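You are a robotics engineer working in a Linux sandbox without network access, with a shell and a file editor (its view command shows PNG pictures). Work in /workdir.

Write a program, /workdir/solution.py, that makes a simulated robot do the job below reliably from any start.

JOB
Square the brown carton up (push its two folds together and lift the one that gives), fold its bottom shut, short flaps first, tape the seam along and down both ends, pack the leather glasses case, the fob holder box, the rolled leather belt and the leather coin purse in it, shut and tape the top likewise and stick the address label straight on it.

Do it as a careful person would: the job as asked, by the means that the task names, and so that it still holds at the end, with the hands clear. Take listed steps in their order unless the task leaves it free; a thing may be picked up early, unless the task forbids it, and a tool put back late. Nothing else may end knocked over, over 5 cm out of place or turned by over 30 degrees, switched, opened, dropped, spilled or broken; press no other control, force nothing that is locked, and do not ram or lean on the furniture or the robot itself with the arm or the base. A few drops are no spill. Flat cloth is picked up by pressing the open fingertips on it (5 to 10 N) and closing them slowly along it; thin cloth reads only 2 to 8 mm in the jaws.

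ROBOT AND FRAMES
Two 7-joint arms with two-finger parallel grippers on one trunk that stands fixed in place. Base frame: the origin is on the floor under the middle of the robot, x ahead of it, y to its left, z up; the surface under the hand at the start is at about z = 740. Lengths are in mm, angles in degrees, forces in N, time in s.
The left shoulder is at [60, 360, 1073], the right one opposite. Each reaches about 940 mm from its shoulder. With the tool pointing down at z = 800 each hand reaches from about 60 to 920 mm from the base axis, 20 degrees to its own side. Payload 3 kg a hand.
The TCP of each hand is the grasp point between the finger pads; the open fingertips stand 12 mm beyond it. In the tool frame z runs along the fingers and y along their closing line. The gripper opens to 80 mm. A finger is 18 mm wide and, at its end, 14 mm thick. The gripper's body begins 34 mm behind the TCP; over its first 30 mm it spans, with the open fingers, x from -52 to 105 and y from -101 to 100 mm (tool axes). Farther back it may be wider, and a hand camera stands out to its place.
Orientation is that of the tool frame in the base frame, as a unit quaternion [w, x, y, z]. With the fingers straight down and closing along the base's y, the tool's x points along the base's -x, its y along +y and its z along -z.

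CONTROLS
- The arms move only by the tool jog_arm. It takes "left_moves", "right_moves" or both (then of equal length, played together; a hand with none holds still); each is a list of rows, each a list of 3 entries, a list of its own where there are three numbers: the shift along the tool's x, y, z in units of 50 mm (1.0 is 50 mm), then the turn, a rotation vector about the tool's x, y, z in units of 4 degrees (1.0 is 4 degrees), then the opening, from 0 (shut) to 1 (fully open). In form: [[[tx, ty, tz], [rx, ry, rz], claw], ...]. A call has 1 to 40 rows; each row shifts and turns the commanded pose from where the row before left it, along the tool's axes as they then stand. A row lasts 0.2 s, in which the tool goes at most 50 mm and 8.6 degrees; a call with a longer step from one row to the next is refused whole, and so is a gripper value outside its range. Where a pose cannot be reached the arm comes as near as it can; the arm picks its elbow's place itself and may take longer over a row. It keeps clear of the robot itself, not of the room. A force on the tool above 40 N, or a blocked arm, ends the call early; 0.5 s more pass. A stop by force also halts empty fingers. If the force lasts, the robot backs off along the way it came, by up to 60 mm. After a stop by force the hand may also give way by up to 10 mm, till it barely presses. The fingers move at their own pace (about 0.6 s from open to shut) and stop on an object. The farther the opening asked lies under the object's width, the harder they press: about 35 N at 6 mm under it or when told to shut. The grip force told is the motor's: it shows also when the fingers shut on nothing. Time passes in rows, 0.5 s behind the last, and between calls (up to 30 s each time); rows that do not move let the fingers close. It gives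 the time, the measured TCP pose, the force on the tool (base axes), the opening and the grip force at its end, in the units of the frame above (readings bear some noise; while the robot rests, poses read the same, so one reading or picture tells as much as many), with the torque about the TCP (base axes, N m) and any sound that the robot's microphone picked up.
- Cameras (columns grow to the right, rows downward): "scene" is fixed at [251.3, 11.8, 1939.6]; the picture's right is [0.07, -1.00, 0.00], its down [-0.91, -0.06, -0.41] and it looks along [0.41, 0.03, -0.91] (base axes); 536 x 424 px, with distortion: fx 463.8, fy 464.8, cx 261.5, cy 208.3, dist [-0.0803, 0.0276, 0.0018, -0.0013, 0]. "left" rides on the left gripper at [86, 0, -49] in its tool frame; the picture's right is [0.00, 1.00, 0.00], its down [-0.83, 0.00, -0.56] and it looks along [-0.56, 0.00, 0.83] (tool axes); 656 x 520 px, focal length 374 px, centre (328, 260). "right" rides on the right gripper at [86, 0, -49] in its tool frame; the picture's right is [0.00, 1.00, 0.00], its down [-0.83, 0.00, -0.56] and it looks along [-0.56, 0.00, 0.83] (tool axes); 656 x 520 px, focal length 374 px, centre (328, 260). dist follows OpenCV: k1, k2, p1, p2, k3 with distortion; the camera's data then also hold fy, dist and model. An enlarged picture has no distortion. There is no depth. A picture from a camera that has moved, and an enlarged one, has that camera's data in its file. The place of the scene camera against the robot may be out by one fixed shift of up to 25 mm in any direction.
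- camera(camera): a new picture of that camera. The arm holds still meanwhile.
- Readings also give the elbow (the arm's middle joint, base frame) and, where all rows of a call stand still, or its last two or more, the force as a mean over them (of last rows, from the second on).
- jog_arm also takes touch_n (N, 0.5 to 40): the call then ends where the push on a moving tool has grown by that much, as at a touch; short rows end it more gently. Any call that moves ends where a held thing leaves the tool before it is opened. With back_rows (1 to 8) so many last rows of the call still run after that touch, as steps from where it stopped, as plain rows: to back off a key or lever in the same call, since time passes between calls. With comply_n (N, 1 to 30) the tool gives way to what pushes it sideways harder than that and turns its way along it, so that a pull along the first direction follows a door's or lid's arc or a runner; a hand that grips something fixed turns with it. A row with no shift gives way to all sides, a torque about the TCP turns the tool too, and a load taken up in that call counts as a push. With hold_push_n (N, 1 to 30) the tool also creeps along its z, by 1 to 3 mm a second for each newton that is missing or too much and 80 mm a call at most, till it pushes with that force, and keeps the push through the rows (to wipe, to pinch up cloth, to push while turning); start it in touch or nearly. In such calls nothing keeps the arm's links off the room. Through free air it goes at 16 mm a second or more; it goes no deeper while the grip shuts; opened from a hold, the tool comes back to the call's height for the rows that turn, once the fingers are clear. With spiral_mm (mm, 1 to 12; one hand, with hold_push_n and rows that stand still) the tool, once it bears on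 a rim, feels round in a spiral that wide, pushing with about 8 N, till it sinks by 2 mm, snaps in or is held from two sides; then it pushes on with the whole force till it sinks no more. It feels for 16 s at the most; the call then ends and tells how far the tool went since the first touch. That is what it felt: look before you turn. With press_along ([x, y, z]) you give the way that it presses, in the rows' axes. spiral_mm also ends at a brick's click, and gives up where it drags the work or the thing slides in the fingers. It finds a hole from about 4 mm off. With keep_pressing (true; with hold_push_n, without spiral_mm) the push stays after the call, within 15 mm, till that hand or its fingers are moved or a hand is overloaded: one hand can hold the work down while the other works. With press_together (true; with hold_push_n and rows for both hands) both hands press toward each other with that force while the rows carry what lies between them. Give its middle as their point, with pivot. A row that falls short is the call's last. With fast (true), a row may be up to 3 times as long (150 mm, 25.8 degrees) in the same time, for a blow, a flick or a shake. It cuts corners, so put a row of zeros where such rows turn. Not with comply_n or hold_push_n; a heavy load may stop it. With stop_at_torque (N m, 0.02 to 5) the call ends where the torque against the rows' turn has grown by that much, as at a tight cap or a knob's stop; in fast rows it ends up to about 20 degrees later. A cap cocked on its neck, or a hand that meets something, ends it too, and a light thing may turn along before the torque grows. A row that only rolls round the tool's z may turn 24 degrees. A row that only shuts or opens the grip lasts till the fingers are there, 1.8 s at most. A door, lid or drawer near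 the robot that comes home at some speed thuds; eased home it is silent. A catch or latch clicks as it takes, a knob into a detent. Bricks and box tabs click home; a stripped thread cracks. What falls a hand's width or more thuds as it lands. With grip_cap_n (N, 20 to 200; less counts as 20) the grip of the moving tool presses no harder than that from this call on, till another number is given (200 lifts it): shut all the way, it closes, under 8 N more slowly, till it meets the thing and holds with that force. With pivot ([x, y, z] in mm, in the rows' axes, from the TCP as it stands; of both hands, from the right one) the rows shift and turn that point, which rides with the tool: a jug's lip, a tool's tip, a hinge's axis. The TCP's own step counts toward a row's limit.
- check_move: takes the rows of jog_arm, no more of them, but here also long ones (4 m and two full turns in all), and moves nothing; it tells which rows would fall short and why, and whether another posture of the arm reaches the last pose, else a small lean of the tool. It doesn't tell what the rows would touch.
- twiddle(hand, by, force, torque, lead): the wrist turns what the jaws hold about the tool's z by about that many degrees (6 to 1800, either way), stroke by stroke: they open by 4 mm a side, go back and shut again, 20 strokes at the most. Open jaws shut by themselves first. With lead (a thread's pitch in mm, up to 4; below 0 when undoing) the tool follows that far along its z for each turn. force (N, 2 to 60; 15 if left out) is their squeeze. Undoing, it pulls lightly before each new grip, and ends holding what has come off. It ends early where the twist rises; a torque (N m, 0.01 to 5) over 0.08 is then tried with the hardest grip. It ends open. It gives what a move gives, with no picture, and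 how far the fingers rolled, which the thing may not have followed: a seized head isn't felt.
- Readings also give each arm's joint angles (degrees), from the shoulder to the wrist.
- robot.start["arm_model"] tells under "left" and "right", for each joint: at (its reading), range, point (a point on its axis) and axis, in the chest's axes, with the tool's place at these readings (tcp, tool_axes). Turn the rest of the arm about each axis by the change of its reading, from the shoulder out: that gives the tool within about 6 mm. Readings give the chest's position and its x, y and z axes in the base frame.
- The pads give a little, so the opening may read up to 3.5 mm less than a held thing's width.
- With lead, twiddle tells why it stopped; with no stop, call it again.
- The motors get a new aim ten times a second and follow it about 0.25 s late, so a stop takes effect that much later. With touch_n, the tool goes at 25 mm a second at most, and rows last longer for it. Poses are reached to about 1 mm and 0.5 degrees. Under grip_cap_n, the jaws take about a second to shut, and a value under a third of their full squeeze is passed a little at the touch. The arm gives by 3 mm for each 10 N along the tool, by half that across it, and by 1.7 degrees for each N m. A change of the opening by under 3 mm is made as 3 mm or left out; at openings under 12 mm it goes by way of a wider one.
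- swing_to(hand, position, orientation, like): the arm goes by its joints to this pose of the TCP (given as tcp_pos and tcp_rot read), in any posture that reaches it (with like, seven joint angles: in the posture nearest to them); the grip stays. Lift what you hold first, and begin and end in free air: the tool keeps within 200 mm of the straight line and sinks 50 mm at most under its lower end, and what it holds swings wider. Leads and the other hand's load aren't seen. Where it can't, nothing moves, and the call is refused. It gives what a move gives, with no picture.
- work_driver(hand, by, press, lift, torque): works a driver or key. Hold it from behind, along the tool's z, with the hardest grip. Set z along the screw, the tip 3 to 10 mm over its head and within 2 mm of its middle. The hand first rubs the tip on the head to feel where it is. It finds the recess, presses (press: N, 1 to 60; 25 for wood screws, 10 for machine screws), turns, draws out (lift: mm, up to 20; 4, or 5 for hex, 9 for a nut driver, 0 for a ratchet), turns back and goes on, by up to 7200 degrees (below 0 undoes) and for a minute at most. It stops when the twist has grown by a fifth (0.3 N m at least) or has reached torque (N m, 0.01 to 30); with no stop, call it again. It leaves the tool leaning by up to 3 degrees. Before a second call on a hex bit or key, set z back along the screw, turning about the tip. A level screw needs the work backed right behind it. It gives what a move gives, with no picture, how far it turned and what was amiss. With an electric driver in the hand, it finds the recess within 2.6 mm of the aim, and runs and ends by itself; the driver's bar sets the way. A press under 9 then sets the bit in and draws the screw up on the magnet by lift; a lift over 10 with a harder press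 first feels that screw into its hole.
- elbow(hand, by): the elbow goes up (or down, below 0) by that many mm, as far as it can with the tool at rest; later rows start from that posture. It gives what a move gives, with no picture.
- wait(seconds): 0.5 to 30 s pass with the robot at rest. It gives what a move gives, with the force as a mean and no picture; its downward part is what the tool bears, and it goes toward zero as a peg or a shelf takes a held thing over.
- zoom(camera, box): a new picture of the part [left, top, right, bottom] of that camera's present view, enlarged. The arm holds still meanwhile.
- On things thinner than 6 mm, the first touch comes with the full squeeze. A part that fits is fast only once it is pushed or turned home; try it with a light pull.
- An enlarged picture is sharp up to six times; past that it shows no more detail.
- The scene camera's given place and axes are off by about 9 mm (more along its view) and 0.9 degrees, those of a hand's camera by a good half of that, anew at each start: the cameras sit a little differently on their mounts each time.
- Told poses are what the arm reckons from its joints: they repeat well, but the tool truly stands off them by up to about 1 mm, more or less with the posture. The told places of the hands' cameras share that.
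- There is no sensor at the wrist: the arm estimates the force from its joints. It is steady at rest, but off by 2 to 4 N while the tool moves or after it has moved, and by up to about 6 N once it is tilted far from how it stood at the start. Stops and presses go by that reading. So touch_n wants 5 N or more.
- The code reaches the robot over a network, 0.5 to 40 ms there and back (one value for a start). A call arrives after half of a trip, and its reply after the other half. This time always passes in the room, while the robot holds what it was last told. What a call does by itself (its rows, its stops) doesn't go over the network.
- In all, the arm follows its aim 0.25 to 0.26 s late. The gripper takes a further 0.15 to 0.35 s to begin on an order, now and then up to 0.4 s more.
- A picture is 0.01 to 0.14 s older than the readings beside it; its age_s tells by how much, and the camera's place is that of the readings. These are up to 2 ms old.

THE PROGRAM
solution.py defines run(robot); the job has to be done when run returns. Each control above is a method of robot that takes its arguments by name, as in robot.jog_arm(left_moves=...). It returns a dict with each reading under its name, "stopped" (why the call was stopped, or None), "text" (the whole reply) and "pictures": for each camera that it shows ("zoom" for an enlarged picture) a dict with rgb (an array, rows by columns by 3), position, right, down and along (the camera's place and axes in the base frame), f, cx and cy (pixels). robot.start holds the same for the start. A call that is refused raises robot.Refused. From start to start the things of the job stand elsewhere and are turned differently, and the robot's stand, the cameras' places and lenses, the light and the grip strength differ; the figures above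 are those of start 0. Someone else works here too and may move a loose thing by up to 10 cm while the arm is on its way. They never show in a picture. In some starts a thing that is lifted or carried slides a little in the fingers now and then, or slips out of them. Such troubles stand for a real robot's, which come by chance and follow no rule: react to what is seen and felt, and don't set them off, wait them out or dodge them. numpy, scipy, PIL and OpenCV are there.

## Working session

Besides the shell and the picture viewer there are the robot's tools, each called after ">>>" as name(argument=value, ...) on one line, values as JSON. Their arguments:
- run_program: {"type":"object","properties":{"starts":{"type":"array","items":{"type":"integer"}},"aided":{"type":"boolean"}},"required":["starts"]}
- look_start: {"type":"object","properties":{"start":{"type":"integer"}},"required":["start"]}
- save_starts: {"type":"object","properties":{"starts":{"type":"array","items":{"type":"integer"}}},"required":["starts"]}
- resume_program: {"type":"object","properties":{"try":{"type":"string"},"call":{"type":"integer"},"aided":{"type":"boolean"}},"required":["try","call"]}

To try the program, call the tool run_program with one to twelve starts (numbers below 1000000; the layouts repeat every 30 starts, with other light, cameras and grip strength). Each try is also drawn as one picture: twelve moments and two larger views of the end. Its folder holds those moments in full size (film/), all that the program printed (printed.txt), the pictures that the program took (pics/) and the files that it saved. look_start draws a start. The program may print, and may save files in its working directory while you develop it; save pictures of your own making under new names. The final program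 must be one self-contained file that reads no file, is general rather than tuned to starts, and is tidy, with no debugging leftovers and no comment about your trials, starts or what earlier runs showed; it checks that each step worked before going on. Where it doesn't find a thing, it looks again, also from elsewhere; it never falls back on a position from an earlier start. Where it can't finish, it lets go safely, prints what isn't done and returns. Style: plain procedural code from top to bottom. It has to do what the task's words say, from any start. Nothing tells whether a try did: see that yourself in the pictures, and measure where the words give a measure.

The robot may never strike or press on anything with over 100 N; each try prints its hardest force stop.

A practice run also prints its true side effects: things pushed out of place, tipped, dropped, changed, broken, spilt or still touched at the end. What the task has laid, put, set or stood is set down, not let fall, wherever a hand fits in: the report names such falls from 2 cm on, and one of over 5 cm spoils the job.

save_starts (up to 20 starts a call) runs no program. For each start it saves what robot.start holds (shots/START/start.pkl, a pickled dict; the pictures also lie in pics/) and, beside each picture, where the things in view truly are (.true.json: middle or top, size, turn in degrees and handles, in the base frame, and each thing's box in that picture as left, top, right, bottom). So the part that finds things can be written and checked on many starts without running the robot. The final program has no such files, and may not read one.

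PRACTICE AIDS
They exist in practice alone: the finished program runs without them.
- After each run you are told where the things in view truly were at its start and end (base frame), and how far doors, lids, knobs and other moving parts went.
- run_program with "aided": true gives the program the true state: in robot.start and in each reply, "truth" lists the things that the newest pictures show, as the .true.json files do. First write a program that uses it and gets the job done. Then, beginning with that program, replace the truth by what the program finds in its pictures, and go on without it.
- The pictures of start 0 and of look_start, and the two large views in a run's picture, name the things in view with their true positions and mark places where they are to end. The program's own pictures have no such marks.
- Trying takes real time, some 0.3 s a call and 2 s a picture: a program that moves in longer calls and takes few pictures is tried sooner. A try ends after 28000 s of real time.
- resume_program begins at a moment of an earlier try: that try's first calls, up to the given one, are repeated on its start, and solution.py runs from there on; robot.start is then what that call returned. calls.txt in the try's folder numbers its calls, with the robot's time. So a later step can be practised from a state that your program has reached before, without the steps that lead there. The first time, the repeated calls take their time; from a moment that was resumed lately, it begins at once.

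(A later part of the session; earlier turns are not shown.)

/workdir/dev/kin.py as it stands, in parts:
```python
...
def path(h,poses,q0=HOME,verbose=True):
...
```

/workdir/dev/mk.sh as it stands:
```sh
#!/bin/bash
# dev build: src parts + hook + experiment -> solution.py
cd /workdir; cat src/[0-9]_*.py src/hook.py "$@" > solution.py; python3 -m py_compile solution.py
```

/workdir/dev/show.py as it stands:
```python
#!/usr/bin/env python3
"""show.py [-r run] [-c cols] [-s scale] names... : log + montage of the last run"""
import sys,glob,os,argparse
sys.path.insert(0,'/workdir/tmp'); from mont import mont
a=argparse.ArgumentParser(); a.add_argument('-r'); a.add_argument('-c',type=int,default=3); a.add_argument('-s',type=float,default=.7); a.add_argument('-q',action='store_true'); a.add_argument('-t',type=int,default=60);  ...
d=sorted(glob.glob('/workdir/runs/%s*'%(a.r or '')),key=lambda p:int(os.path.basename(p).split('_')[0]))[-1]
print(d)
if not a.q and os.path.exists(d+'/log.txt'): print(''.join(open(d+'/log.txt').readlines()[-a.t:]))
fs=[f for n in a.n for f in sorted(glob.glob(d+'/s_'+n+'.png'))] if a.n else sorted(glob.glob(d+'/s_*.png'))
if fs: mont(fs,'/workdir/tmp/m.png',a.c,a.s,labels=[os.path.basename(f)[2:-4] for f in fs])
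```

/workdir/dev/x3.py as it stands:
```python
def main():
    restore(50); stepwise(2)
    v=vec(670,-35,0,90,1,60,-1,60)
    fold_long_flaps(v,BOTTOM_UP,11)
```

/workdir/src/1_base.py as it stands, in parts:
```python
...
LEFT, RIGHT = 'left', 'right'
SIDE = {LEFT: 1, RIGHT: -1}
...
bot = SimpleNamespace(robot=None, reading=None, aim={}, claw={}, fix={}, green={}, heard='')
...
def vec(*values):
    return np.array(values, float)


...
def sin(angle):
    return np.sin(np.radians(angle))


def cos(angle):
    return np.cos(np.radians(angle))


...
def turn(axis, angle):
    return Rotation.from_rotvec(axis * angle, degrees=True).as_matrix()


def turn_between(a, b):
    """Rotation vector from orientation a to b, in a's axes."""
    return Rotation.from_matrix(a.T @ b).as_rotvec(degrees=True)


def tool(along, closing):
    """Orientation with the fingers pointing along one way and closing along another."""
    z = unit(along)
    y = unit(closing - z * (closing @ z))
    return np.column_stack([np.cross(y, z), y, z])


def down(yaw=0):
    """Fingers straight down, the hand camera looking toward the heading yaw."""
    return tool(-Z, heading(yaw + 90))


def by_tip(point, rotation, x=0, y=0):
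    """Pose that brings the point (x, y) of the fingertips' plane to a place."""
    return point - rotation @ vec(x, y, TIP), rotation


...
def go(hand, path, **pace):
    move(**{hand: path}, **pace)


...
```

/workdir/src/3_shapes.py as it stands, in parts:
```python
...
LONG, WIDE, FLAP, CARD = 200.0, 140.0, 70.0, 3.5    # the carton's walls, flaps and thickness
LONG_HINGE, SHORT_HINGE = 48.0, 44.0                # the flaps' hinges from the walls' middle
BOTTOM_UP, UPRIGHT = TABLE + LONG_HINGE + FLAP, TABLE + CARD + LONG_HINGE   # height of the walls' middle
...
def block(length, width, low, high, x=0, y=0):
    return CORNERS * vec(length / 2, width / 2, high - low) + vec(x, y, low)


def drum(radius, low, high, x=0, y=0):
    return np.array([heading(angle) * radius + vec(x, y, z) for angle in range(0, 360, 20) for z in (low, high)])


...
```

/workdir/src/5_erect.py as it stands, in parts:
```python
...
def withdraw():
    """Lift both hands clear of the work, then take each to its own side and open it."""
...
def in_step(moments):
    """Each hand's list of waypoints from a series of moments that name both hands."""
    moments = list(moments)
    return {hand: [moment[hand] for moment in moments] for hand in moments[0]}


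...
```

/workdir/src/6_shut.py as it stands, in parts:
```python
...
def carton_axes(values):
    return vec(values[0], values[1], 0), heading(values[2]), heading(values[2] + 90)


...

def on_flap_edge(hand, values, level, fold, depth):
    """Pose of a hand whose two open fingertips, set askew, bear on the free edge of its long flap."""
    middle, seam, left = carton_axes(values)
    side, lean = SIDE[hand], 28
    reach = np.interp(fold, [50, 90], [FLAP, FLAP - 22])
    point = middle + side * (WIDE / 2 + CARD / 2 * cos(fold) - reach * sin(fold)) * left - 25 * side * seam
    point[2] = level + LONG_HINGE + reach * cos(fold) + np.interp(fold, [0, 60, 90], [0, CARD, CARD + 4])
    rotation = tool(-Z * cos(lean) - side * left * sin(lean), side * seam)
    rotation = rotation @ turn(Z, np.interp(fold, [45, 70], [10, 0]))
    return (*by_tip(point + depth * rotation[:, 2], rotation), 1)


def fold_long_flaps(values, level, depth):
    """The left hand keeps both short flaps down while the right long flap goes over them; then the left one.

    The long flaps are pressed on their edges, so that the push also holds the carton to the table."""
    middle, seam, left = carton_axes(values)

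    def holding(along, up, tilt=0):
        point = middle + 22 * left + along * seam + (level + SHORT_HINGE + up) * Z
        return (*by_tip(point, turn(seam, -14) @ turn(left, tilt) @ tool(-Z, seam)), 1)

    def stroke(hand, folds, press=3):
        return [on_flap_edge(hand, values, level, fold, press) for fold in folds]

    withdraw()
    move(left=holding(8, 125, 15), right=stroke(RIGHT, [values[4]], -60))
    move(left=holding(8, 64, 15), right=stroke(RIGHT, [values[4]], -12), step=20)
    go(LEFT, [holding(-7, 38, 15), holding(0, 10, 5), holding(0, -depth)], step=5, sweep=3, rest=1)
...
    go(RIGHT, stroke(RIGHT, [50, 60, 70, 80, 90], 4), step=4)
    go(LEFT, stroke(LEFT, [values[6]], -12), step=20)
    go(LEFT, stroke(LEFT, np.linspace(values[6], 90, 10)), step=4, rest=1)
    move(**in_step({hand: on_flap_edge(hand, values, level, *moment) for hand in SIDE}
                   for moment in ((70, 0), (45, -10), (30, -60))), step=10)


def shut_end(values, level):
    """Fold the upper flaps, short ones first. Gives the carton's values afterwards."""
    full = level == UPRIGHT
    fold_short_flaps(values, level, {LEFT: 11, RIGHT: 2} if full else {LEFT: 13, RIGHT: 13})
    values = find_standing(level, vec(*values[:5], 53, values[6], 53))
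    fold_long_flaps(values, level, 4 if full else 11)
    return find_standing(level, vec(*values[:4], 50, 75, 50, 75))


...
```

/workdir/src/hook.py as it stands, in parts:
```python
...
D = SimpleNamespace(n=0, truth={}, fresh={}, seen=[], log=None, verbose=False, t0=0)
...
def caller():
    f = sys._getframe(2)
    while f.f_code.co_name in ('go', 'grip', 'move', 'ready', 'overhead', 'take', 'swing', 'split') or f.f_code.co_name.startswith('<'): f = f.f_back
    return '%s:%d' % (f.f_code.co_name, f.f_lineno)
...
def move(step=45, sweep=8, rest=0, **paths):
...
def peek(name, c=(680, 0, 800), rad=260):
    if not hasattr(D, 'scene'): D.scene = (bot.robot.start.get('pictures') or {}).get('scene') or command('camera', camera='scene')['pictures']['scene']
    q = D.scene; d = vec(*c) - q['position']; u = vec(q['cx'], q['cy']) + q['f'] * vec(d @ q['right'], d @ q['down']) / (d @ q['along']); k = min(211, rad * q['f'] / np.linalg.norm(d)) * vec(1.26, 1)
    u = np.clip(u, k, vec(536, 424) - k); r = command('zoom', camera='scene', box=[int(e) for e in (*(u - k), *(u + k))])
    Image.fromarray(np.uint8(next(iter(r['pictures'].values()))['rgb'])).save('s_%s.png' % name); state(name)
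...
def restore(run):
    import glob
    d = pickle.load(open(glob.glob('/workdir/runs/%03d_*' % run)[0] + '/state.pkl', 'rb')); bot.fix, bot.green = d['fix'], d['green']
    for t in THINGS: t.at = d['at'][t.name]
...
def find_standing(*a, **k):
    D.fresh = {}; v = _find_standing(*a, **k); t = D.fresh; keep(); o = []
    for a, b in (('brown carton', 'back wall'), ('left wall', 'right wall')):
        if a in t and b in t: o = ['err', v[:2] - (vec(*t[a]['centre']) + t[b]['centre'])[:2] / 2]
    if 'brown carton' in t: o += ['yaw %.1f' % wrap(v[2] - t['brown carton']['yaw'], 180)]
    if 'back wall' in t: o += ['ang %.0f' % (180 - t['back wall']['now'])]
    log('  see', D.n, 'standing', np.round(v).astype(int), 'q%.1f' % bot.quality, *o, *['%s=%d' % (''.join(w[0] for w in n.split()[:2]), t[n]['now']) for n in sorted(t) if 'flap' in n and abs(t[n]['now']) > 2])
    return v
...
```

```bash
cd /workdir; python3 dev/show.py -t 100 | tail -n +14 | sed 's/fold_long_flaps//' | paste - - | cut -c1-170
```

```text
9 :779 l (666 -10 952) e(-0 -0 1) F(0 -0 4) o80 	  ## 10  @668,37,859 y-180.0 t90 bw=90 lbf=71 rbf=59
11 :779 l (671 -11 925) e(-0 -1 2) F(-3 -2 3) o80 	  ## 12  @670,36,859 y-180.0 t90 bw=91 lbf=87 rbf=81
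13 :779 l (670 -11 906) e(0 -1 3) F(-0 -2 7) o80 	  ## 14  @671,36,859 y-179.0 t90 bw=92 lbf=105 rbf=105
15 :780 r (695 -109 990) e(0 0 6) F(-2 -0 11) o80 	  ## 16  @671,37,859 y-179.0 t90 bw=92 lbf=105 rbf=105
17 :780 r (695 -100 989) e(0 -0 5) F(-2 -2 9) o80 	  ## 18  @671,37,859 y-179.0 t90 bbf=8 bw=92 lbf=105 rbf=105
19 :780 r (695 -92 987) e(0 -1 6) F(-4 -3 10) o79 	  ## 20  @671,38,859 y-179.0 t90 bbf=14 bw=92 lbf=105 rbf=105
21 :780 r (695 -81 984) e(0 -0 5) F(-3 -1 9) o80 	  ## 22  @671,38,859 y-179.0 t90 bbf=23 bw=92 lbf=105 rbf=105
23 :780 r (695 -72 980) e(0 0 5) F(-2 -2 8) o80 	  ## 24  @671,37,859 y-179.0 t90 bbf=32 bw=92 lbf=105 rbf=105
25 :780 r (695 -66 975) e(0 -1 6) F(-4 -4 9) o80 	  ## 26  @671,38,859 y-179.0 t90 bbf=38 bw=92 ftf=1 lbf=106 rbf=105
27 :781 l (670 -10 954) e(-0 -0 0) F(-1 0 -2) o80 	  ## 28  @671,39,859 y-179.0 t90 bbf=38 bw=91 ftf=2 lbf=83 rbf=87
29 :781 l (670 -10 1019) e(-0 -0 0) F(-1 -1 1) o80 	  ## 30  @671,39,859 y-179.0 t90 bbf=39 bw=91 ftf=1 lbf=83 rbf=87
31 :781 l (645 71 1040) e(-0 -1 0) F(1 -1 2) o80 	  ## 32  @671,38,859 y-179.0 t90 bbf=39 bw=91 ftf=1 lbf=83 rbf=87
33 :782 r (696 -56 966) e(1 0 5) F(0 0 7) o80 	  ## 34  @671,38,859 y-179.0 t90 bbf=49 bw=92 lbf=84 rbf=88
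35 :782 r (695 -52 953) e(0 1 4) F(-2 2 7) o80 	  ## 36  @667,30,859 y-175.0 t90 bbf=61 btf=2 bw=92 lbf=86 rbf=88
37 :782 r (695 -53 942) e(-0 1 4) F(-1 2 6) o80 	  ## 38  @662,22,859 y-171.0 t90 bbf=71 btf=2 bw=92 lbf=87 rbf=89
39 :782 r (695 -55 933) e(0 2 4) F(-2 2 6) o80 	  ## 40  @662,18,859 y-171.0 t90 bbf=80 btf=5 bw=92 lbf=88 rbf=89
41 :782 r (695 -59 924) e(0 2 3) F(-1 2 6) o80 	  ## 42  @663,14,861 y-171.0 t91 bbf=90 btf=6 bw=92 lbf=89 rbf=89
43 :783 l (645 49 997) e(-0 -0 0) F(-2 -0 2) o80 	  ## 44  @663,13,859 y-171.0 t90 bbf=90 btf=3 bw=92 lbf=89 rbf=89
45 :784 l (645 42 985) e(-0 -1 1) F(-1 0 1) o80 	  ## 46  @663,13,859 y-171.0 t90 bbf=90 btf=3 bw=92 lbf=89 rbf=89
47 :784 l (645 30 984) e(0 0 1) F(0 4 2) o80 	  ## 48  @663,13,859 y-171.0 t90 bbf=90 btf=4 bw=92 fbf=2 lbf=89 rbf=89
49 :784 l (645 19 983) e(0 1 2) F(-1 3 4) o80 	  ## 50  @661,10,859 y-170.0 t90 bbf=90 btf=4 bw=92 fbf=9 lbf=89 rbf=89
51 :784 l (646 8 981) e(1 2 4) F(-1 5 6) o80 	  ## 52  @661,10,859 y-170.0 t90 bbf=90 btf=5 bw=92 fbf=17 lbf=89 rbf=89
53 :784 l (647 -3 976) e(2 1 5) F(1 4 8) o80 	  ## 54  @659,10,859 y-170.0 t90 bbf=90 btf=5 bw=92 fbf=27 lbf=89 rbf=89
55 :784 l (647 -13 969) e(2 0 6) F(4 0 10) o80 	  ## 56  @659,11,859 y-170.0 t90 bbf=90 btf=3 bw=91 fbf=38 lbf=89 rbf=89
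57 :784 l (645 -17 954) e(0 -1 4) F(-2 0 8) o80 	  ## 58  @659,12,859 y-170.0 t90 bbf=90 btf=3 bw=91 fbf=51 ftf=1 lbf=89 rbf=89
59 :784 l (645 -17 944) e(-0 -2 4) F(-2 -2 7) o80 	  ## 60  @659,12,859 y-170.0 t90 bbf=90 btf=3 bw=91 fbf=59 ftf=1 lbf=89 rbf=89
61 :784 l (645 -16 938) e(0 -3 9) F(-4 -4 16) o80 	  ## 62  @658,13,859 y-170.0 t90 bbf=90 btf=1 bw=91 fbf=63 ftf=2 lbf=89 rbf=89
63 :784 l (645 -14 937) e(-0 -5 15) F(-6 -5 25) o79 	  ## 64  @658,15,859 y-170.0 t90 bbf=90 bw=91 fbf=64 ftf=4 lbf=90 rbf=90
65 :785 l (646 -13 946) e(1 1 4) F(-2 4 5) o80 	65 :785 r (695 -57 942) e(0 -1 0) F(-0 -4 -2) o80 
  ## 66  @660,12,859 y-170.0 t90 bbf=73 btf=2 bw=91 fbf=54 lbf=88 rbf=89	67 :785 l (645 -2 979) e(-0 1 2) F(-1 -1 2) o80 
67 :785 r (694 -66 978) e(-1 1 1) F(-2 0 1) o80 	  ## 68  @661,-1,859 y-172.0 t90 bbf=52 btf=1 bw=91 fbf=32 lbf=86 rbf=88
69 :785 l (645 36 1033) e(-0 1 1) F(0 -1 -0) o80 	69 :785 r (694 -105 1033) e(-1 1 1) F(-0 0 -1) o80 
  ## 70  @661,-1,859 y-172.0 t90 bbf=52 btf=1 bw=91 fbf=32 lbf=86 rbf=88	real s 62 robot s 285 calls 70
	
```

```bash
cd /workdir; python3 - <<'EOF'
s=open('src/6_shut.py').read()
s=s.replace("def on_flap_edge(hand, values, level, fold, depth):","def on_flap_edge(hand, values, level, fold, depth, reach=FLAP):")
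s=s.replace("    reach = np.interp(fold, [50, 90], [FLAP, FLAP - 22])\n","")
s=s.replace("def stroke(hand, folds, press=3):\n        return [on_flap_edge(hand, values, level, fold, press) for fold in folds]","def stroke(hand, folds, press=3, reach=FLAP):\n        return [on_flap_edge(hand, values, level, fold, press, reach) for fold in folds]")
s=s.replace("go(RIGHT, stroke(RIGHT, [50, 60, 70, 80, 90], 4), step=4)","go(RIGHT, stroke(RIGHT, [50, 60, 70, 80, 90]) + stroke(RIGHT, [90], 3, 55) + stroke(RIGHT, [90], 7, 32), step=4)")
s=s.replace("""    move(**in_step({hand: on_flap_edge(hand, values, level, *moment) for hand in SIDE}
                   for moment in ((70, 0), (45, -10), (30, -60))), step=10)
""","""    go(LEFT, stroke(LEFT, [70, 50], -3) + stroke(LEFT, [40], -70), step=12)
    go(RIGHT, stroke(RIGHT, [70, 50], -3, 32) + stroke(RIGHT, [40], -70, 32), step=12)
""")
open('src/6_shut.py','w').write(s)
EOF
dev/mk.sh dev/x3.py
```

```text
(no output)
```

>>> resume_program(try="053_start19", call=144, aided=true)

```text
start 19: the program ran to its end; ended at 291 s after 80 calls; force stops 0; side effects: none; picture: runs/057_start19/film.png
truly, at the start (base frame, mm): brown carton middle [728.0, 50.0, 742.0], turned -124.0 degrees; leather glasses case middle [834.0, 346.0, 761.0], turned -93.0 degrees; brown carton inside top [693.0, 73.0, 813.0], turned -124.0 degrees; fob holder box middle [739.0, 346.0, 763.0], turned -86.0 degrees; rolled leather belt middle [644.0, 395.0, 760.0], turned 120.0 degrees; leather coin purse middle [647.0, 295.0, 757.0], turned -2.0 degrees; address label middle [797.0, -409.0, 815.0], turned -80.0 degrees; brown carton right bottom flap middle [567.0, -47.0, 744.0], turned to -0.0 degrees (shut 90.0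, open 0.0); brown carton back bottom flap middle [580.0, -20.0, 751.0], turned to 0.0 degrees (shut 90.0, open 0.0); brown carton right wall middle [633.0, -92.0, 744.0], turned to 2.0 degrees (shut 90.0, open 0.0); order board middle [739.0, 346.0, 743.0], turned -90.0 degrees; brown carton back wall middle [650.0, -67.0, 751.0], turned to 178.0 degrees (shut 90.0, open 0.0)
truly, at the end (base frame, mm): brown carton middle [664.0, -14.0, 859.0], turned -173.0 degrees; leather glasses case middle [834.0, 346.0, 761.0], turned -93.0 degrees; brown carton inside top [672.0, -85.0, 901.0], turned -173.0 degrees; address label middle [797.0, -409.0, 815.0], turned -80.0 degrees; brown carton back bottom flap middle [671.0, -129.0, 929.0], turned to 52.8 degrees (shut 90.0, open 0.0); brown carton front bottom flap middle [666.0, -33.0, 937.0], turned to 32.5 degrees (shut 90.0, open 0.0); brown carton left bottom flap middle [735.0, -76.0, 904.0], turned to 88.1 degrees (shut 90.0, open 0.0); brown carton right bottom flap middle [604.0, -94.0, 904.0], turned to 88.6 degrees (shut 90.0, open 0.0); brown carton back wall middle [675.0, -157.0, 859.0], turned to 92.6 degrees (shut 90.0, open 0.0); brown carton right wall middle [568.0, -97.0, 859.0], turned to 87.4 degrees (shut 90.0, open 0.0); brown carton back top flap middle [674.0, -156.0, 775.0], turned to 1.7 degrees (shut 90.0, open 0.0); brown carton left top flap middle [770.0, -74.0, 779.0], turned to 0.0 degrees (shut 90.0, open 0.0); brown carton front top flap middle [664.0, -14.0, 775.0], turned to 0.5 degrees (shut 90.0, open 0.0); brown carton right top flap middle [568.0, -97.0, 779.0], turned to 0.1 degrees (shut 90.0, open 0.0); red tape gun middle [740.0, -250.0, 769.0], turned 0.0 degrees; label feeder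 middle [823.0, -405.0, 777.0], turned -80.0 degrees
truly, parts that move: brown carton right bottom flap turns from 90 (shut) to 0 (open) degrees: -0 at the start, -0 to 106.4 on the way, 88.6 at the end; brown carton back bottom flap turns from 90 (shut) to 0 (open) degrees: 0 at the start, -1 to 90.3 on the way, 52.8 at the end; brown carton right wall turns from 90 (shut) to 0 (open) degrees: 2 at the start, 2 to 89.7 on the way, 87.4 at the end; brown carton back wall turns from 90 (shut) to 0 (open) degrees: 178 at the start, 90.3 to 178 on the way, 92.6 at the end; brown carton front bottom flap turns from 90 (shut) to 0 (open) degrees: -1.1 at the start, -1.1 to 64.9 on the way, 32.5 at the end; brown carton left bottom flap turns from 90 (shut) to 0 (open) degrees: 60.5 at the start, 60.5 to 106.6 on the way, 88.1 at the end; brown carton front top flap turns from 90 (shut) to 0 (open) degrees: 0.3 at the start, -0.5 to 2.1 on the way, 0.5 at the end; brown carton back top flap turns from 90 (shut) to 0 (open) degrees: 0.2 at the start, -0.7 to 9.6 on the way, 1.7 at the end
```

```bash
cd /workdir; python3 dev/show.py -t 100 | tail -n +38 | sed 's/fold_long_flaps//' | paste - - | cut -c1-170
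```

```text
33 :781 r (696 -56 966) e(0 0 4) F(-0 -1 6) o80 	  ## 34  @671,38,859 y-178.0 t90 bbf=48 bw=92 ftf=1 lbf=84 rbf=88
35 :781 r (695 -48 956) e(-0 1 3) F(-1 -0 7) o80 	  ## 36  @668,36,859 y-176.0 t90 bbf=59 bw=92 lbf=85 rbf=88
37 :781 r (695 -44 946) e(-0 0 3) F(-2 -0 6) o80 	  ## 38  @664,33,859 y-172.0 t90 bbf=68 bw=92 lbf=87 rbf=89
39 :781 r (695 -40 935) e(0 0 3) F(-2 -0 6) o80 	  ## 40  @664,33,859 y-172.0 t90 bbf=78 bw=92 lbf=88 rbf=89
41 :781 r (695 -39 924) e(-0 1 3) F(-2 -1 5) o80 	  ## 42  @664,33,859 y-172.0 t90 bbf=88 bw=92 lbf=89 rbf=89
43 :781 r (695 -52 924) e(-0 2 3) F(-1 2 4) o80 	  ## 44  @664,20,859 y-172.0 t90 bbf=89 btf=4 bw=92 lbf=89 rbf=89
45 :781 r (695 -73 922) e(-0 3 4) F(0 3 6) o80 	  ## 46  @664,0,859 y-172.0 t90 bbf=90 btf=8 bw=92 lbf=89 rbf=89
47 :782 l (644 49 997) e(-0 -0 -0) F(0 1 1) o80 	  ## 48  @664,-1,859 y-172.0 t90 bbf=90 btf=8 bw=92 lbf=89 rbf=89
49 :783 l (645 42 984) e(-0 -0 1) F(-1 0 2) o80 	  ## 50  @664,0,859 y-172.0 t90 bbf=90 btf=8 bw=92 lbf=90 rbf=90
51 :783 l (645 30 984) e(0 0 1) F(-1 1 0) o80 	  ## 52  @664,0,859 y-172.0 t90 bbf=90 btf=8 bw=92 lbf=90 rbf=90
53 :783 l (646 19 982) e(1 1 1) F(-0 3 2) o80 	  ## 54  @664,-1,859 y-172.0 t90 bbf=90 btf=8 bw=92 fbf=2 lbf=90 rbf=90
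55 :783 l (646 8 980) e(1 2 4) F(1 4 6) o80 	  ## 56  @664,-2,859 y-172.0 t90 bbf=90 btf=9 bw=92 fbf=10 lbf=90 rbf=90
57 :783 l (648 -2 977) e(3 2 7) F(1 3 10) o80 	  ## 58  @664,-2,859 y-172.0 t90 bbf=90 btf=9 bw=92 fbf=18 lbf=90 rbf=90
59 :783 l (648 -13 971) e(3 0 8) F(2 1 14) o80 	  ## 60  @664,0,859 y-172.0 t90 bbf=90 btf=8 bw=92 fbf=30 lbf=90 rbf=90
61 :783 l (646 -20 957) e(1 0 4) F(0 2 9) o80 	  ## 62  @664,-1,859 y-172.0 t90 bbf=90 btf=8 bw=92 fbf=41 lbf=90 rbf=90
63 :783 l (646 -26 948) e(1 -1 5) F(-0 -0 10) o80 	  ## 64  @664,-1,859 y-172.0 t90 bbf=90 btf=8 bw=92 fbf=52 lbf=90 rbf=90
65 :783 l (646 -30 939) e(1 -1 6) F(-1 -0 12) o80 	  ## 66  @664,0,859 y-172.0 t90 bbf=90 btf=8 bw=92 fbf=63 lbf=90 rbf=90
67 :783 l (646 -32 936) e(1 -1 15) F(-5 -0 27) o79 	  ## 68  @664,-1,859 y-172.0 t90 bbf=90 btf=8 bw=92 fbf=64 lbf=90 rbf=90
69 :784 l (645 -23 949) e(0 0 1) F(-2 1 2) o80 	  ## 70  @664,-1,859 y-172.0 t90 bbf=90 btf=8 bw=92 fbf=49 lbf=90 rbf=90
71 :784 l (645 -10 967) e(0 0 0) F(-1 -0 0) o80 	  ## 72  @663,-1,859 y-172.0 t90 bbf=90 btf=8 bw=92 fbf=32 lbf=90 rbf=90
73 :784 l (645 30 1034) e(0 0 -0) F(-1 -1 0) o80 	  ## 74  @663,-1,859 y-172.0 t90 bbf=90 btf=8 bw=92 fbf=32 lbf=90 rbf=90
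75 :785 r (695 -82 936) e(-0 1 1) F(-2 1 2) o80 	  ## 76  @663,-8,859 y-172.0 t90 bbf=78 btf=1 bw=92 fbf=32 lbf=88 rbf=89
77 :785 r (694 -88 943) e(-1 0 1) F(-1 2 2) o80 	  ## 78  @664,-13,859 y-173.0 t90 bbf=73 btf=1 bw=92 fbf=32 lbf=88 rbf=89
79 :785 r (695 -124 1006) e(0 0 0) F(-1 -0 1) o80 	  ## 80  @664,-14,859 y-173.0 t90 bbf=52 btf=1 bw=92 fbf=32 lbf=88 rbf=88
real s 73 robot s 291 calls 80	
```

```bash
cd /workdir; python3 - <<'EOF'
s=open('src/6_shut.py').read()
a=s.index('def on_flap_edge'); b=s.index('def shut_end')
s=s[:a]+'''def on_flap_edge(hand, values, level, fold, depth):
    """Pose of a hand whose two open fingertips, set askew, bear on the free edge of its long flap."""
    middle, seam, left = carton_axes(values)
    side = SIDE[hand]
    point = middle + side * (WIDE / 2 + CARD / 2 * cos(fold) - FLAP * sin(fold)) * left - 20 * side * seam
    point[2] = level + LONG_HINGE + FLAP * cos(fold) + np.interp(fold, [0, 60, 90], [0, CARD, CARD + 8])
    rotation = tool(-Z * cos(28) - side * left * sin(28), side * seam) @ turn(Z, 9)
    return (*by_tip(point + depth * rotation[:, 2], rotation), 1)


def fold_long_flaps(values, level, depth):
    """The left hand keeps both short flaps down while the right long flap goes over them; then the left one.

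    The long flaps are pressed on their edges, so that the push also holds the carton to the table."""
    middle, seam, left = carton_axes(values)

    def holding(along, up, tilt=0):
        point = middle + 22 * left + along * seam + (level + SHORT_HINGE + up) * Z
        return (*by_tip(point, turn(seam, -14) @ turn(left, tilt) @ tool(-Z, seam)), 1)

    def backing(gap, up):
        point = middle - (WIDE / 2 + CARD + gap) * left + (level + LONG_HINGE + up) * Z
        return by_tip(point, tool(-Z * cos(28) + left * sin(28), -seam), x=-9)

    def stroke(hand, folds, press=3):
        return [on_flap_edge(hand, values, level, fold, press) for fold in folds]

    withdraw()
    move(left=holding(8, 125, 15), right=stroke(RIGHT, [values[4]], -60))
    move(left=holding(8, 64, 15), right=stroke(RIGHT, [values[4]], -12), step=20)
    go(LEFT, [holding(-7, 38, 15), holding(0, 10, 5), holding(0, -depth)], step=5, sweep=3, rest=1)
    go(RIGHT, stroke(RIGHT, np.linspace(values[4], 41, 6)), step=4)
    go(LEFT, [holding(0, 40), holding(0, 105), *stroke(LEFT, [values[6]], -60)], step=20)
    go(RIGHT, stroke(RIGHT, [50, 60, 70, 80, 89]), step=4)
    go(RIGHT, stroke(RIGHT, [75, 60, 45], -2) + [backing(25, 60), backing(15, -20), backing(0, -20)], step=10)
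    go(LEFT, stroke(LEFT, [values[6]], -12), step=20)
    go(LEFT, stroke(LEFT, np.linspace(values[6], 89, 10)), step=4)
    go(LEFT, stroke(LEFT, [75, 60, 45], -2) + stroke(LEFT, [40], -60), step=10)
    go(RIGHT, backing(30, 0), step=15)


'''+s[b:]
open('src/6_shut.py','w').write(s)
EOF
dev/mk.sh dev/x3.py
```

```text
(no output)
```

>>> resume_program(try="053_start19", call=144, aided=true)

```text
start 19: the program ran to its end; ended at 257 s after 31 calls; force stops 1, the hardest at 48 N; side effects: none; picture: runs/058_start19/film.png
truly, at the start (base frame, mm): brown carton middle [728.0, 50.0, 742.0], turned -124.0 degrees; leather glasses case middle [834.0, 346.0, 761.0], turned -93.0 degrees; brown carton inside top [693.0, 73.0, 813.0], turned -124.0 degrees; fob holder box middle [739.0, 346.0, 763.0], turned -86.0 degrees; rolled leather belt middle [644.0, 395.0, 760.0], turned 120.0 degrees; leather coin purse middle [647.0, 295.0, 757.0], turned -2.0 degrees; address label middle [797.0, -409.0, 815.0], turned -80.0 degrees; brown carton right bottom flap middle [567.0, -47.0, 744.0], turned to -0.0 degrees (shut 90.0, open 0.0); brown carton back bottom flap middle [580.0, -20.0, 751.0], turned to 0.0 degrees (shut 90.0, open 0.0); brown carton right wall middle [633.0, -92.0, 744.0], turned to 2.0 degrees (shut 90.0, open 0.0); order board middle [739.0, 346.0, 743.0], turned -90.0 degrees; brown carton back wall middle [650.0, -67.0, 751.0], turned to 178.0 degrees (shut 90.0, open 0.0)
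truly, at the end (base frame, mm): brown carton middle [668.0, 57.0, 859.0], turned -176.0 degrees; leather glasses case middle [834.0, 346.0, 761.0], turned -93.0 degrees; brown carton inside top [673.0, -14.0, 901.0], turned -176.0 degrees; fob holder box middle [739.0, 346.0, 763.0], turned -86.0 degrees; rolled leather belt middle [644.0, 395.0, 760.0], turned 120.0 degrees; leather coin purse middle [647.0, 295.0, 757.0], turned -2.0 degrees; address label middle [797.0, -409.0, 815.0], turned -80.0 degrees; brown carton back bottom flap middle [672.0, -76.0, 941.0], turned to 17.6 degrees (shut 90.0, open 0.0); brown carton front bottom flap middle [668.0, 58.0, 943.0], turned to -1.1 degrees (shut 90.0, open 0.0); brown carton left bottom flap middle [738.0, -8.0, 914.0], turned to 72.4 degrees (shut 90.0, open 0.0); brown carton right bottom flap middle [604.0, -21.0, 905.0], turned to 87.6 degrees (shut 90.0, open 0.0); brown carton back wall middle [673.0, -86.0, 859.0], turned to 92.7 degrees (shut 90.0, open 0.0); brown carton right wall middle [569.0, -22.0, 859.0], turned to 87.3 degrees (shut 90.0, open 0.0); brown carton front top flap middle [668.0, 56.0, 775.0], turned to 1.7 degrees (shut 90.0, open 0.0); brown carton back top flap middle [673.0, -86.0, 775.0], turned to -0.0 degrees (shut 90.0, open 0.0); brown carton right top flap middle [569.0, -22.0, 779.0], turned to 0.1 degrees (shut 90.0, open 0.0)
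truly, parts that move: brown carton right bottom flap turns from 90 (shut) to 0 (open) degrees: -0 at the start, -0 to 106.3 on the way, 87.6 at the end; brown carton back bottom flap turns from 90 (shut) to 0 (open) degrees: 0 at the start, -1 to 41.2 on the way, 17.6 at the end; brown carton right wall turns from 90 (shut) to 0 (open) degrees: 2 at the start, 2 to 89.7 on the way, 87.3 at the end; brown carton back wall turns from 90 (shut) to 0 (open) degrees: 178 at the start, 90.3 to 178 on the way, 92.7 at the end; brown carton front bottom flap turns from 90 (shut) to 0 (open) degrees: -1.1 at the start, -1.1 to -1.1 on the way, -1.1 at the end; brown carton left bottom flap turns from 90 (shut) to 0 (open) degrees: 60.5 at the start, 60.5 to 105.8 on the way, 72.4 at the end; brown carton front top flap turns from 90 (shut) to 0 (open) degrees: 0.3 at the start, 0.3 to 1.7 on the way, 1.7 at the end; brown carton back top flap turns from 90 (shut) to 0 (open) degrees: 0.2 at the start, -0 to 0.3 on the way, -0 at the end
```

```bash
cd /workdir; python3 dev/show.py -t 120 | tail -n +20 | sed 's/fold_long_flaps//' | paste - - | cut -c1-170
```

```text
15 :782 r (690 -109 990) e(-0 1 6) F(-2 -1 11) o80 	  ## 16  @673,37,859 y-179.0 t90 bbf=2 bw=92 lbf=105 rbf=106
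17 :782 r (690 -101 989) e(-0 -1 5) F(-1 -2 10) o80 	  ## 18  @673,37,859 y-179.0 t90 bbf=8 bw=92 lbf=105 rbf=106
19 :782 r (690 -91 987) e(0 -1 5) F(-4 -3 10) o80 	  ## 20  @673,37,859 y-179.0 t90 bbf=16 bw=92 lbf=105 rbf=106
21 :782 r (690 -81 984) e(-0 -0 5) F(-4 -2 9) o79 	  ## 22  @673,37,859 y-179.0 t90 bbf=24 bw=92 lbf=105 rbf=106
23 :782 r (690 -72 979) e(-0 0 4) F(-4 -1 7) o80 	  ## 24  @673,37,859 y-179.0 t90 bbf=33 bw=92 lbf=105 rbf=106
25 :782 r (690 -64 973) e(-0 0 4) F(-4 -1 6) o79 	  ## 26  @673,37,859 y-179.0 t90 bbf=41 bw=92 lbf=105 rbf=106
27 :783 l (669 -10 950) e(-1 0 -4) F(0 -1 -11) o80 	  ## 28  @673,41,859 y-179.0 t90 bbf=36 bw=92 lbf=81 rbf=88
  ! 29 ['stopped in row 4 (right hand): the force on the tool passed its limit at 48 N (the readings are from after the stop) (hand on the other arm); the commanded pose 
FAILED stopped in row 4 (right hand): the force on the tool passed its limit at 48 N (the readings are from after the stop) (hand on the other arm); the commanded pose is
real s 26 robot s 257 calls 31	
```

```bash
cd /workdir; cat >> src/hook.py <<'EOF'
from scipy.optimize import nnls
def gjk(a, b):
    if np.linalg.norm(a.mean(0) - b.mean(0)) > 330: return 200.
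    d = (a[:, None] - b[None]).reshape(-1, 3); w, _ = nnls(np.vstack([d.T, 3e3 * np.ones(len(d))]), vec(0, 0, 0, 3e3), maxiter=2000)
    return np.linalg.norm(w @ d / w.sum())
def fine_hand(p, R, claw):
    o = {'slab': np.vstack([block(38, 200, -36, -34), block(52, 204, -85, -60), block(62, 120, -104, -100)]), 'box': block(24, 30, -82, -46, -41), 'cam': block(30, 26, -81, -47, 90), 'arm': block(60, 26, -100, -80, 55), 'wrist': drum(46, -260, -104)[::1]}
    for s in 1, -1: o['f%d' % s] = np.vstack([block(18, 14, 10, 12, 0, s * (claw * 40 + 7)), block(21, 26, -34, -20, 0, s * (claw * 40 + 13))])
    return {k: v @ R.T + p for k, v in o.items()}
def clearance(L, R_):
    a, b = fine_hand(*L), fine_hand(*R_)
    return min((gjk(u, v), i, j) for i, u in a.items() for j, v in b.items())
def offline(fn, *a, **k):
    """run a step on paper: least hand-to-hand clearance of each move"""
    global move, take, swing
    saved = move, take, swing, dict(bot.aim), dict(bot.claw)
    def rec(step=45, sweep=8, rest=0, **paths):
        paths = {h: p if isinstance(p, list) else [p] for h, p in paths.items()}; best = (999,)
        for i in range(max(map(len, paths.values()))):
            old = dict(bot.aim)
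            for h in paths:
                g = paths[h][min(i, len(paths[h]) - 1)]; bot.aim[h] = g[:2]; bot.claw[h] = g[2] if len(g) > 2 else bot.claw[h]
            for f in (.25, .5, .75, 1):
                st = [(old[h][0] + f * (bot.aim[h][0] - old[h][0]), old[h][1] @ turn(turn_between(old[h][1], bot.aim[h][1]), f), bot.claw[h]) for h in SIDE]
                best = min(best, (*clearance(*st), i + f))
        if best[0] < 40: print('%s gap %.0f L.%s R.%s at %.2f' % (caller(), *best))
    move = rec; take = lambda h: None; swing = lambda h, g, j: rec(**{h: g})
    try: fn(*a, **k)
    finally: move, take, swing, bot.aim, bot.claw = saved
EOF
cat > dev/paper.py <<'EOF'
"""offline: exec this; gives src + hook with hands at their sides"""
import glob,sys
for _f in sorted(glob.glob('/workdir/src/[0-9]_*.py'))+['/workdir/src/hook.py']: exec(compile(open(_f).read(),_f,'exec'))
sys.path.insert(0,'/workdir/dev'); sys.path.insert(0,'/workdir/tmp')
for h in SIDE: bot.aim[h]=(vec(620,240*SIDE[h],1100),down(-65*SIDE[h])); bot.claw[h]=1
EOF
python3 - <<'EOF'
exec(open('/workdir/dev/paper.py').read())
v=vec(670,-35,0,90,1,60,-1,60)
offline(fold_long_flaps,v,BOTTOM_UP,11)
offline(fold_short_flaps,v,BOTTOM_UP,{LEFT:13,RIGHT:13})
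EOF
```

```text
fold_long_flaps:67 gap 3 L.box R.f1 at 6.00
fold_long_flaps:68 gap 0 L.box R.box at 1.00
fold_short_flaps:32 gap 29 L.slab R.slab at 4.00
fold_short_flaps:33 gap 33 L.slab R.slab at 0.25
```

```bash
cd /workdir; python3 - <<'EOF'
s=open('src/6_shut.py').read()
s=s.replace("left - 20 * side * seam","left - 38 * side * seam")
s=s.replace("""    def holding(along, up, tilt=0):
        point = middle + 22 * left + along * seam""","""    def holding(along, up, tilt=0, aside=24):
        point = middle + aside * left + along * seam""")
s=s.replace("[holding(0, 40), holding(0, 105), *stroke","[holding(0, 18, 0, 30), holding(0, 45, 0, 46), holding(0, 100, 0, 54), *stroke")
open('src/6_shut.py','w').write(s)
EOF
python3 - <<'EOF'
exec(open('/workdir/dev/paper.py').read())
v=vec(670,-35,0,90,1,60,-1,60)
offline(fold_long_flaps,v,BOTTOM_UP,11)
EOF
cat > dev/x3.py <<'EOF'
def main():
    restore(50); D.verbose=True
    v=vec(670,-35,0,90,1,60,-1,60)
    fold_long_flaps(v,BOTTOM_UP,11)
    find_standing(BOTTOM_UP, vec(*v[:4], 52, 87, 52, 87)); peek('a')
EOF
dev/mk.sh dev/x3.py
```

```text
fold_long_flaps:67 gap 0 L.box R.f1 at 6.00
fold_long_flaps:68 gap 0 L.box R.f1 at 0.25
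```

>>> resume_program(try="053_start19", call=144, aided=true)

```text
start 19: the program ran to its end; ended at 262 s after 10 calls; force stops 1, the hardest at 49 N; side effects: carton back bottom is still touched; picture: runs/059_start19/film.png
truly, at the start (base frame, mm): brown carton middle [728.0, 50.0, 742.0], turned -124.0 degrees; leather glasses case middle [834.0, 346.0, 761.0], turned -93.0 degrees; brown carton inside top [693.0, 73.0, 813.0], turned -124.0 degrees; fob holder box middle [739.0, 346.0, 763.0], turned -86.0 degrees; rolled leather belt middle [644.0, 395.0, 760.0], turned 120.0 degrees; leather coin purse middle [647.0, 295.0, 757.0], turned -2.0 degrees; address label middle [797.0, -409.0, 815.0], turned -80.0 degrees; brown carton right bottom flap middle [567.0, -47.0, 744.0], turned to -0.0 degrees (shut 90.0, open 0.0); brown carton back bottom flap middle [580.0, -20.0, 751.0], turned to 0.0 degrees (shut 90.0, open 0.0); brown carton right wall middle [633.0, -92.0, 744.0], turned to 2.0 degrees (shut 90.0, open 0.0); order board middle [739.0, 346.0, 743.0], turned -90.0 degrees; brown carton back wall middle [650.0, -67.0, 751.0], turned to 178.0 degrees (shut 90.0, open 0.0)
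truly, at the end (base frame, mm): brown carton middle [624.0, -72.0, 859.0], turned -162.0 degrees; leather glasses case middle [834.0, 346.0, 761.0], turned -93.0 degrees; brown carton inside top [645.0, -140.0, 901.0], turned -162.0 degrees; address label middle [797.0, -409.0, 815.0], turned -80.0 degrees; brown carton left bottom flap middle [705.0, -120.0, 904.0], turned to 89.3 degrees (shut 90.0, open 0.0); brown carton back bottom flap middle [650.0, -177.0, 909.0], turned to 87.1 degrees (shut 90.0, open 0.0); brown carton front bottom flap middle [624.0, -71.0, 943.0], turned to -1.1 degrees (shut 90.0, open 0.0); brown carton left wall middle [740.0, -111.0, 859.0], turned to 87.3 degrees (shut 90.0, open 0.0); brown carton back wall middle [661.0, -211.0, 859.0], turned to 92.7 degrees (shut 90.0, open 0.0); brown carton right bottom flap middle [580.0, -163.0, 903.0], turned to 89.6 degrees (shut 90.0, open 0.0); brown carton right wall middle [545.0, -172.0, 859.0], turned to 87.3 degrees (shut 90.0, open 0.0); brown carton left top flap middle [740.0, -111.0, 779.0], turned to 0.0 degrees (shut 90.0, open 0.0); brown carton back top flap middle [660.0, -209.0, 775.0], turned to 2.4 degrees (shut 90.0, open 0.0); brown carton front top flap middle [624.0, -72.0, 775.0], turned to 0.5 degrees (shut 90.0, open 0.0); brown carton right top flap middle [545.0, -172.0, 779.0], turned to 0.1 degrees (shut 90.0, open 0.0); red tape gun middle [740.0, -250.0, 769.0], turned 0.0 degrees
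truly, parts that move: brown carton right bottom flap turns from 90 (shut) to 0 (open) degrees: -0 at the start, -0 to 106.3 on the way, 89.6 at the end; brown carton back bottom flap turns from 90 (shut) to 0 (open) degrees: 0 at the start, -1 to 87.1 on the way, 87.1 at the end; brown carton right wall turns from 90 (shut) to 0 (open) degrees: 2 at the start, 2 to 89.7 on the way, 87.3 at the end; brown carton back wall turns from 90 (shut) to 0 (open) degrees: 178 at the start, 90.3 to 178 on the way, 92.7 at the end; brown carton front bottom flap turns from 90 (shut) to 0 (open) degrees: -1.1 at the start, -1.1 to -1.1 on the way, -1.1 at the end; brown carton left bottom flap turns from 90 (shut) to 0 (open) degrees: 60.5 at the start, 60.5 to 105.4 on the way, 89.3 at the end; brown carton front top flap turns from 90 (shut) to 0 (open) degrees: 0.3 at the start, 0.1 to 2.2 on the way, 0.5 at the end; brown carton back top flap turns from 90 (shut) to 0 (open) degrees: 0.2 at the start, -0.4 to 2.8 on the way, 2.4 at the end
```

```bash
cd /workdir; python3 dev/show.py -t 120 | sed 's/fold_long_flaps//' | cut -c1-170
```

```text
/workdir/runs/059_start19
1 withdraw:498 l (623 240 1182) e(-1 0 -0) F(-1 -2 -0) o80 
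1 withdraw:498 r (624 -240 1182) e(0 0 -0) F(-0 0 -0) o80 
2 :779 l (681 -7 1039) e(-0 1 0) F(1 -1 0) o80 
2 :779 r (707 -138 1039) e(-1 2 -1) F(-1 1 -0) o80 
3 :780 l (681 -9 978) e(-0 -1 1) F(-0 -0 2) o80 
3 :780 r (707 -116 997) e(-1 1 -0) F(-1 1 0) o80 
4 :781 l (671 -8 905) e(1 -0 3) F(-1 0 5) o80 
5 :782 r (708 -65 974) e(0 -0 5) F(-4 -3 10) o79 
6 :783 l (632 72 1039) e(0 0 -1) F(-2 -1 2) o80 
7 :784 r (708 -39 930) e(-0 1 4) F(-2 -1 6) o80 
  ! 8 ['stopped in row 26 (right hand): the force on the tool passed its limit at 49 N (the readings are from after the stop); the commanded pose is now the measured one'
  FAIL :785 [  10   24    6  111   39   40 -104] [ 673.2 -140.   925. ]
FAILED stopped in row 26 (right hand): the force on the tool passed its limit at 49 N (the readings are from after the stop); the commanded pose is now the measured one
  ## 10 fail @624,-72,859 y-162.0 t90 bbf=86 btf=2 bw=92 lbf=89 rbf=89
real s 25 robot s 262 calls 10
```

```bash
cd /workdir; python3 - <<'EOF'
s=open('src/6_shut.py').read()
a=s.index('def on_flap_edge'); b=s.index('def fold_long_flaps')
s=s[:a]+'''def on_flap_edge(hand, values, level, fold, depth):
    """Pose of a hand whose shut fingertips bear on the free edge of the long flap on its side."""
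    middle, seam, left = carton_axes(values)
    side = SIDE[hand]
    point = middle + side * (WIDE / 2 + CARD / 2 * cos(fold) - FLAP * sin(fold)) * left
    point += 42 * seam * (hand == RIGHT)
    point[2] = level + LONG_HINGE + FLAP * cos(fold) + np.interp(fold, [0, 60, 90], [0, CARD, CARD + 5])
    rotation = tool(-Z * cos(28) - side * left * sin(28), side * seam)
    return (*by_tip(point + depth * rotation[:, 2], rotation, x=-2), 0)


'''+s[b:]
s=s.replace("return by_tip(point, tool(-Z * cos(28) + left * sin(28), -seam), x=-9)","return (*by_tip(point, tool(-Z * cos(28) + left * sin(28), -seam), x=-9), 1)")
s=s.replace("go(RIGHT, stroke(RIGHT, [75, 60, 45], -2) + [backing(25, 60), backing(15, -20), backing(0, -20)], step=10)","go(RIGHT, stroke(RIGHT, [75, 60, 45], -2) + stroke(RIGHT, [35], -35), step=10)\n    go(RIGHT, [backing(25, 80), backing(15, -20)], step=25)\n    go(RIGHT, backing(0, -20), step=8)")
open('src/6_shut.py','w').write(s)
EOF
python3 - <<'EOF'
exec(open('/workdir/dev/paper.py').read())
v=vec(670,-35,0,90,1,60,-1,60)
offline(fold_long_flaps,v,BOTTOM_UP,11)
EOF
sed -i 's/D.verbose=True/stepwise(2)/' dev/x3.py
dev/mk.sh dev/x3.py
```

```text
fold_long_flaps:68 gap 14 L.box R.f1 at 6.00
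fold_long_flaps:69 gap 14 L.box R.f1 at 0.25
```

>>> resume_program(try="053_start19", call=144, aided=true)

```text
start 19: the program ran to its end; ended at 303 s after 100 calls; force stops 0; side effects: none; picture: runs/060_start19/film.png
truly, at the start (base frame, mm): brown carton middle [728.0, 50.0, 742.0], turned -124.0 degrees; leather glasses case middle [834.0, 346.0, 761.0], turned -93.0 degrees; brown carton inside top [693.0, 73.0, 813.0], turned -124.0 degrees; fob holder box middle [739.0, 346.0, 763.0], turned -86.0 degrees; rolled leather belt middle [644.0, 395.0, 760.0], turned 120.0 degrees; leather coin purse middle [647.0, 295.0, 757.0], turned -2.0 degrees; address label middle [797.0, -409.0, 815.0], turned -80.0 degrees; brown carton right bottom flap middle [567.0, -47.0, 744.0], turned to -0.0 degrees (shut 90.0, open 0.0); brown carton back bottom flap middle [580.0, -20.0, 751.0], turned to 0.0 degrees (shut 90.0, open 0.0); brown carton right wall middle [633.0, -92.0, 744.0], turned to 2.0 degrees (shut 90.0, open 0.0); order board middle [739.0, 346.0, 743.0], turned -90.0 degrees; brown carton back wall middle [650.0, -67.0, 751.0], turned to 178.0 degrees (shut 90.0, open 0.0)
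truly, at the end (base frame, mm): brown carton middle [673.0, 37.0, 859.0], turned -180.0 degrees; leather glasses case middle [834.0, 346.0, 761.0], turned -93.0 degrees; brown carton inside top [674.0, -34.0, 901.0], turned -180.0 degrees; fob holder box middle [739.0, 346.0, 763.0], turned -86.0 degrees; rolled leather belt middle [644.0, 395.0, 760.0], turned 120.0 degrees; leather coin purse middle [647.0, 295.0, 757.0], turned -2.0 degrees; address label middle [797.0, -409.0, 815.0], turned -80.0 degrees; brown carton back bottom flap middle [673.0, -86.0, 936.0], turned to 35.3 degrees (shut 90.0, open 0.0); brown carton front bottom flap middle [673.0, 13.0, 933.0], turned to 42.4 degrees (shut 90.0, open 0.0); brown carton right bottom flap middle [607.0, -35.0, 906.0], turned to 85.6 degrees (shut 90.0, open 0.0); brown carton left bottom flap middle [739.0, -34.0, 905.0], turned to 86.4 degrees (shut 90.0, open 0.0); brown carton back wall middle [673.0, -106.0, 859.0], turned to 90.5 degrees (shut 90.0, open 0.0); brown carton right wall middle [571.0, -35.0, 859.0], turned to 89.5 degrees (shut 90.0, open 0.0); brown carton front top flap middle [673.0, 37.0, 775.0], turned to 0.5 degrees (shut 90.0, open 0.0); brown carton back top flap middle [673.0, -106.0, 775.0], turned to 0.8 degrees (shut 90.0, open 0.0); brown carton right top flap middle [571.0, -34.0, 779.0], turned to 0.1 degrees (shut 90.0, open 0.0)
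truly, parts that move: brown carton right bottom flap turns from 90 (shut) to 0 (open) degrees: -0 at the start, -0 to 106.2 on the way, 85.6 at the end; brown carton back bottom flap turns from 90 (shut) to 0 (open) degrees: 0 at the start, -1 to 88.7 on the way, 35.3 at the end; brown carton right wall turns from 90 (shut) to 0 (open) degrees: 2 at the start, 2 to 89.9 on the way, 89.5 at the end; brown carton back wall turns from 90 (shut) to 0 (open) degrees: 178 at the start, 90.1 to 178 on the way, 90.5 at the end; brown carton front bottom flap turns from 90 (shut) to 0 (open) degrees: -1.1 at the start, -1.1 to 88.6 on the way, 42.4 at the end; brown carton left bottom flap turns from 90 (shut) to 0 (open) degrees: 60.5 at the start, 60.5 to 105.9 on the way, 86.4 at the end; brown carton front top flap turns from 90 (shut) to 0 (open) degrees: 0.3 at the start, -0 to 1.6 on the way, 0.5 at the end; brown carton back top flap turns from 90 (shut) to 0 (open) degrees: 0.2 at the start, -0.5 to 1 on the way, 0.8 at the end
```

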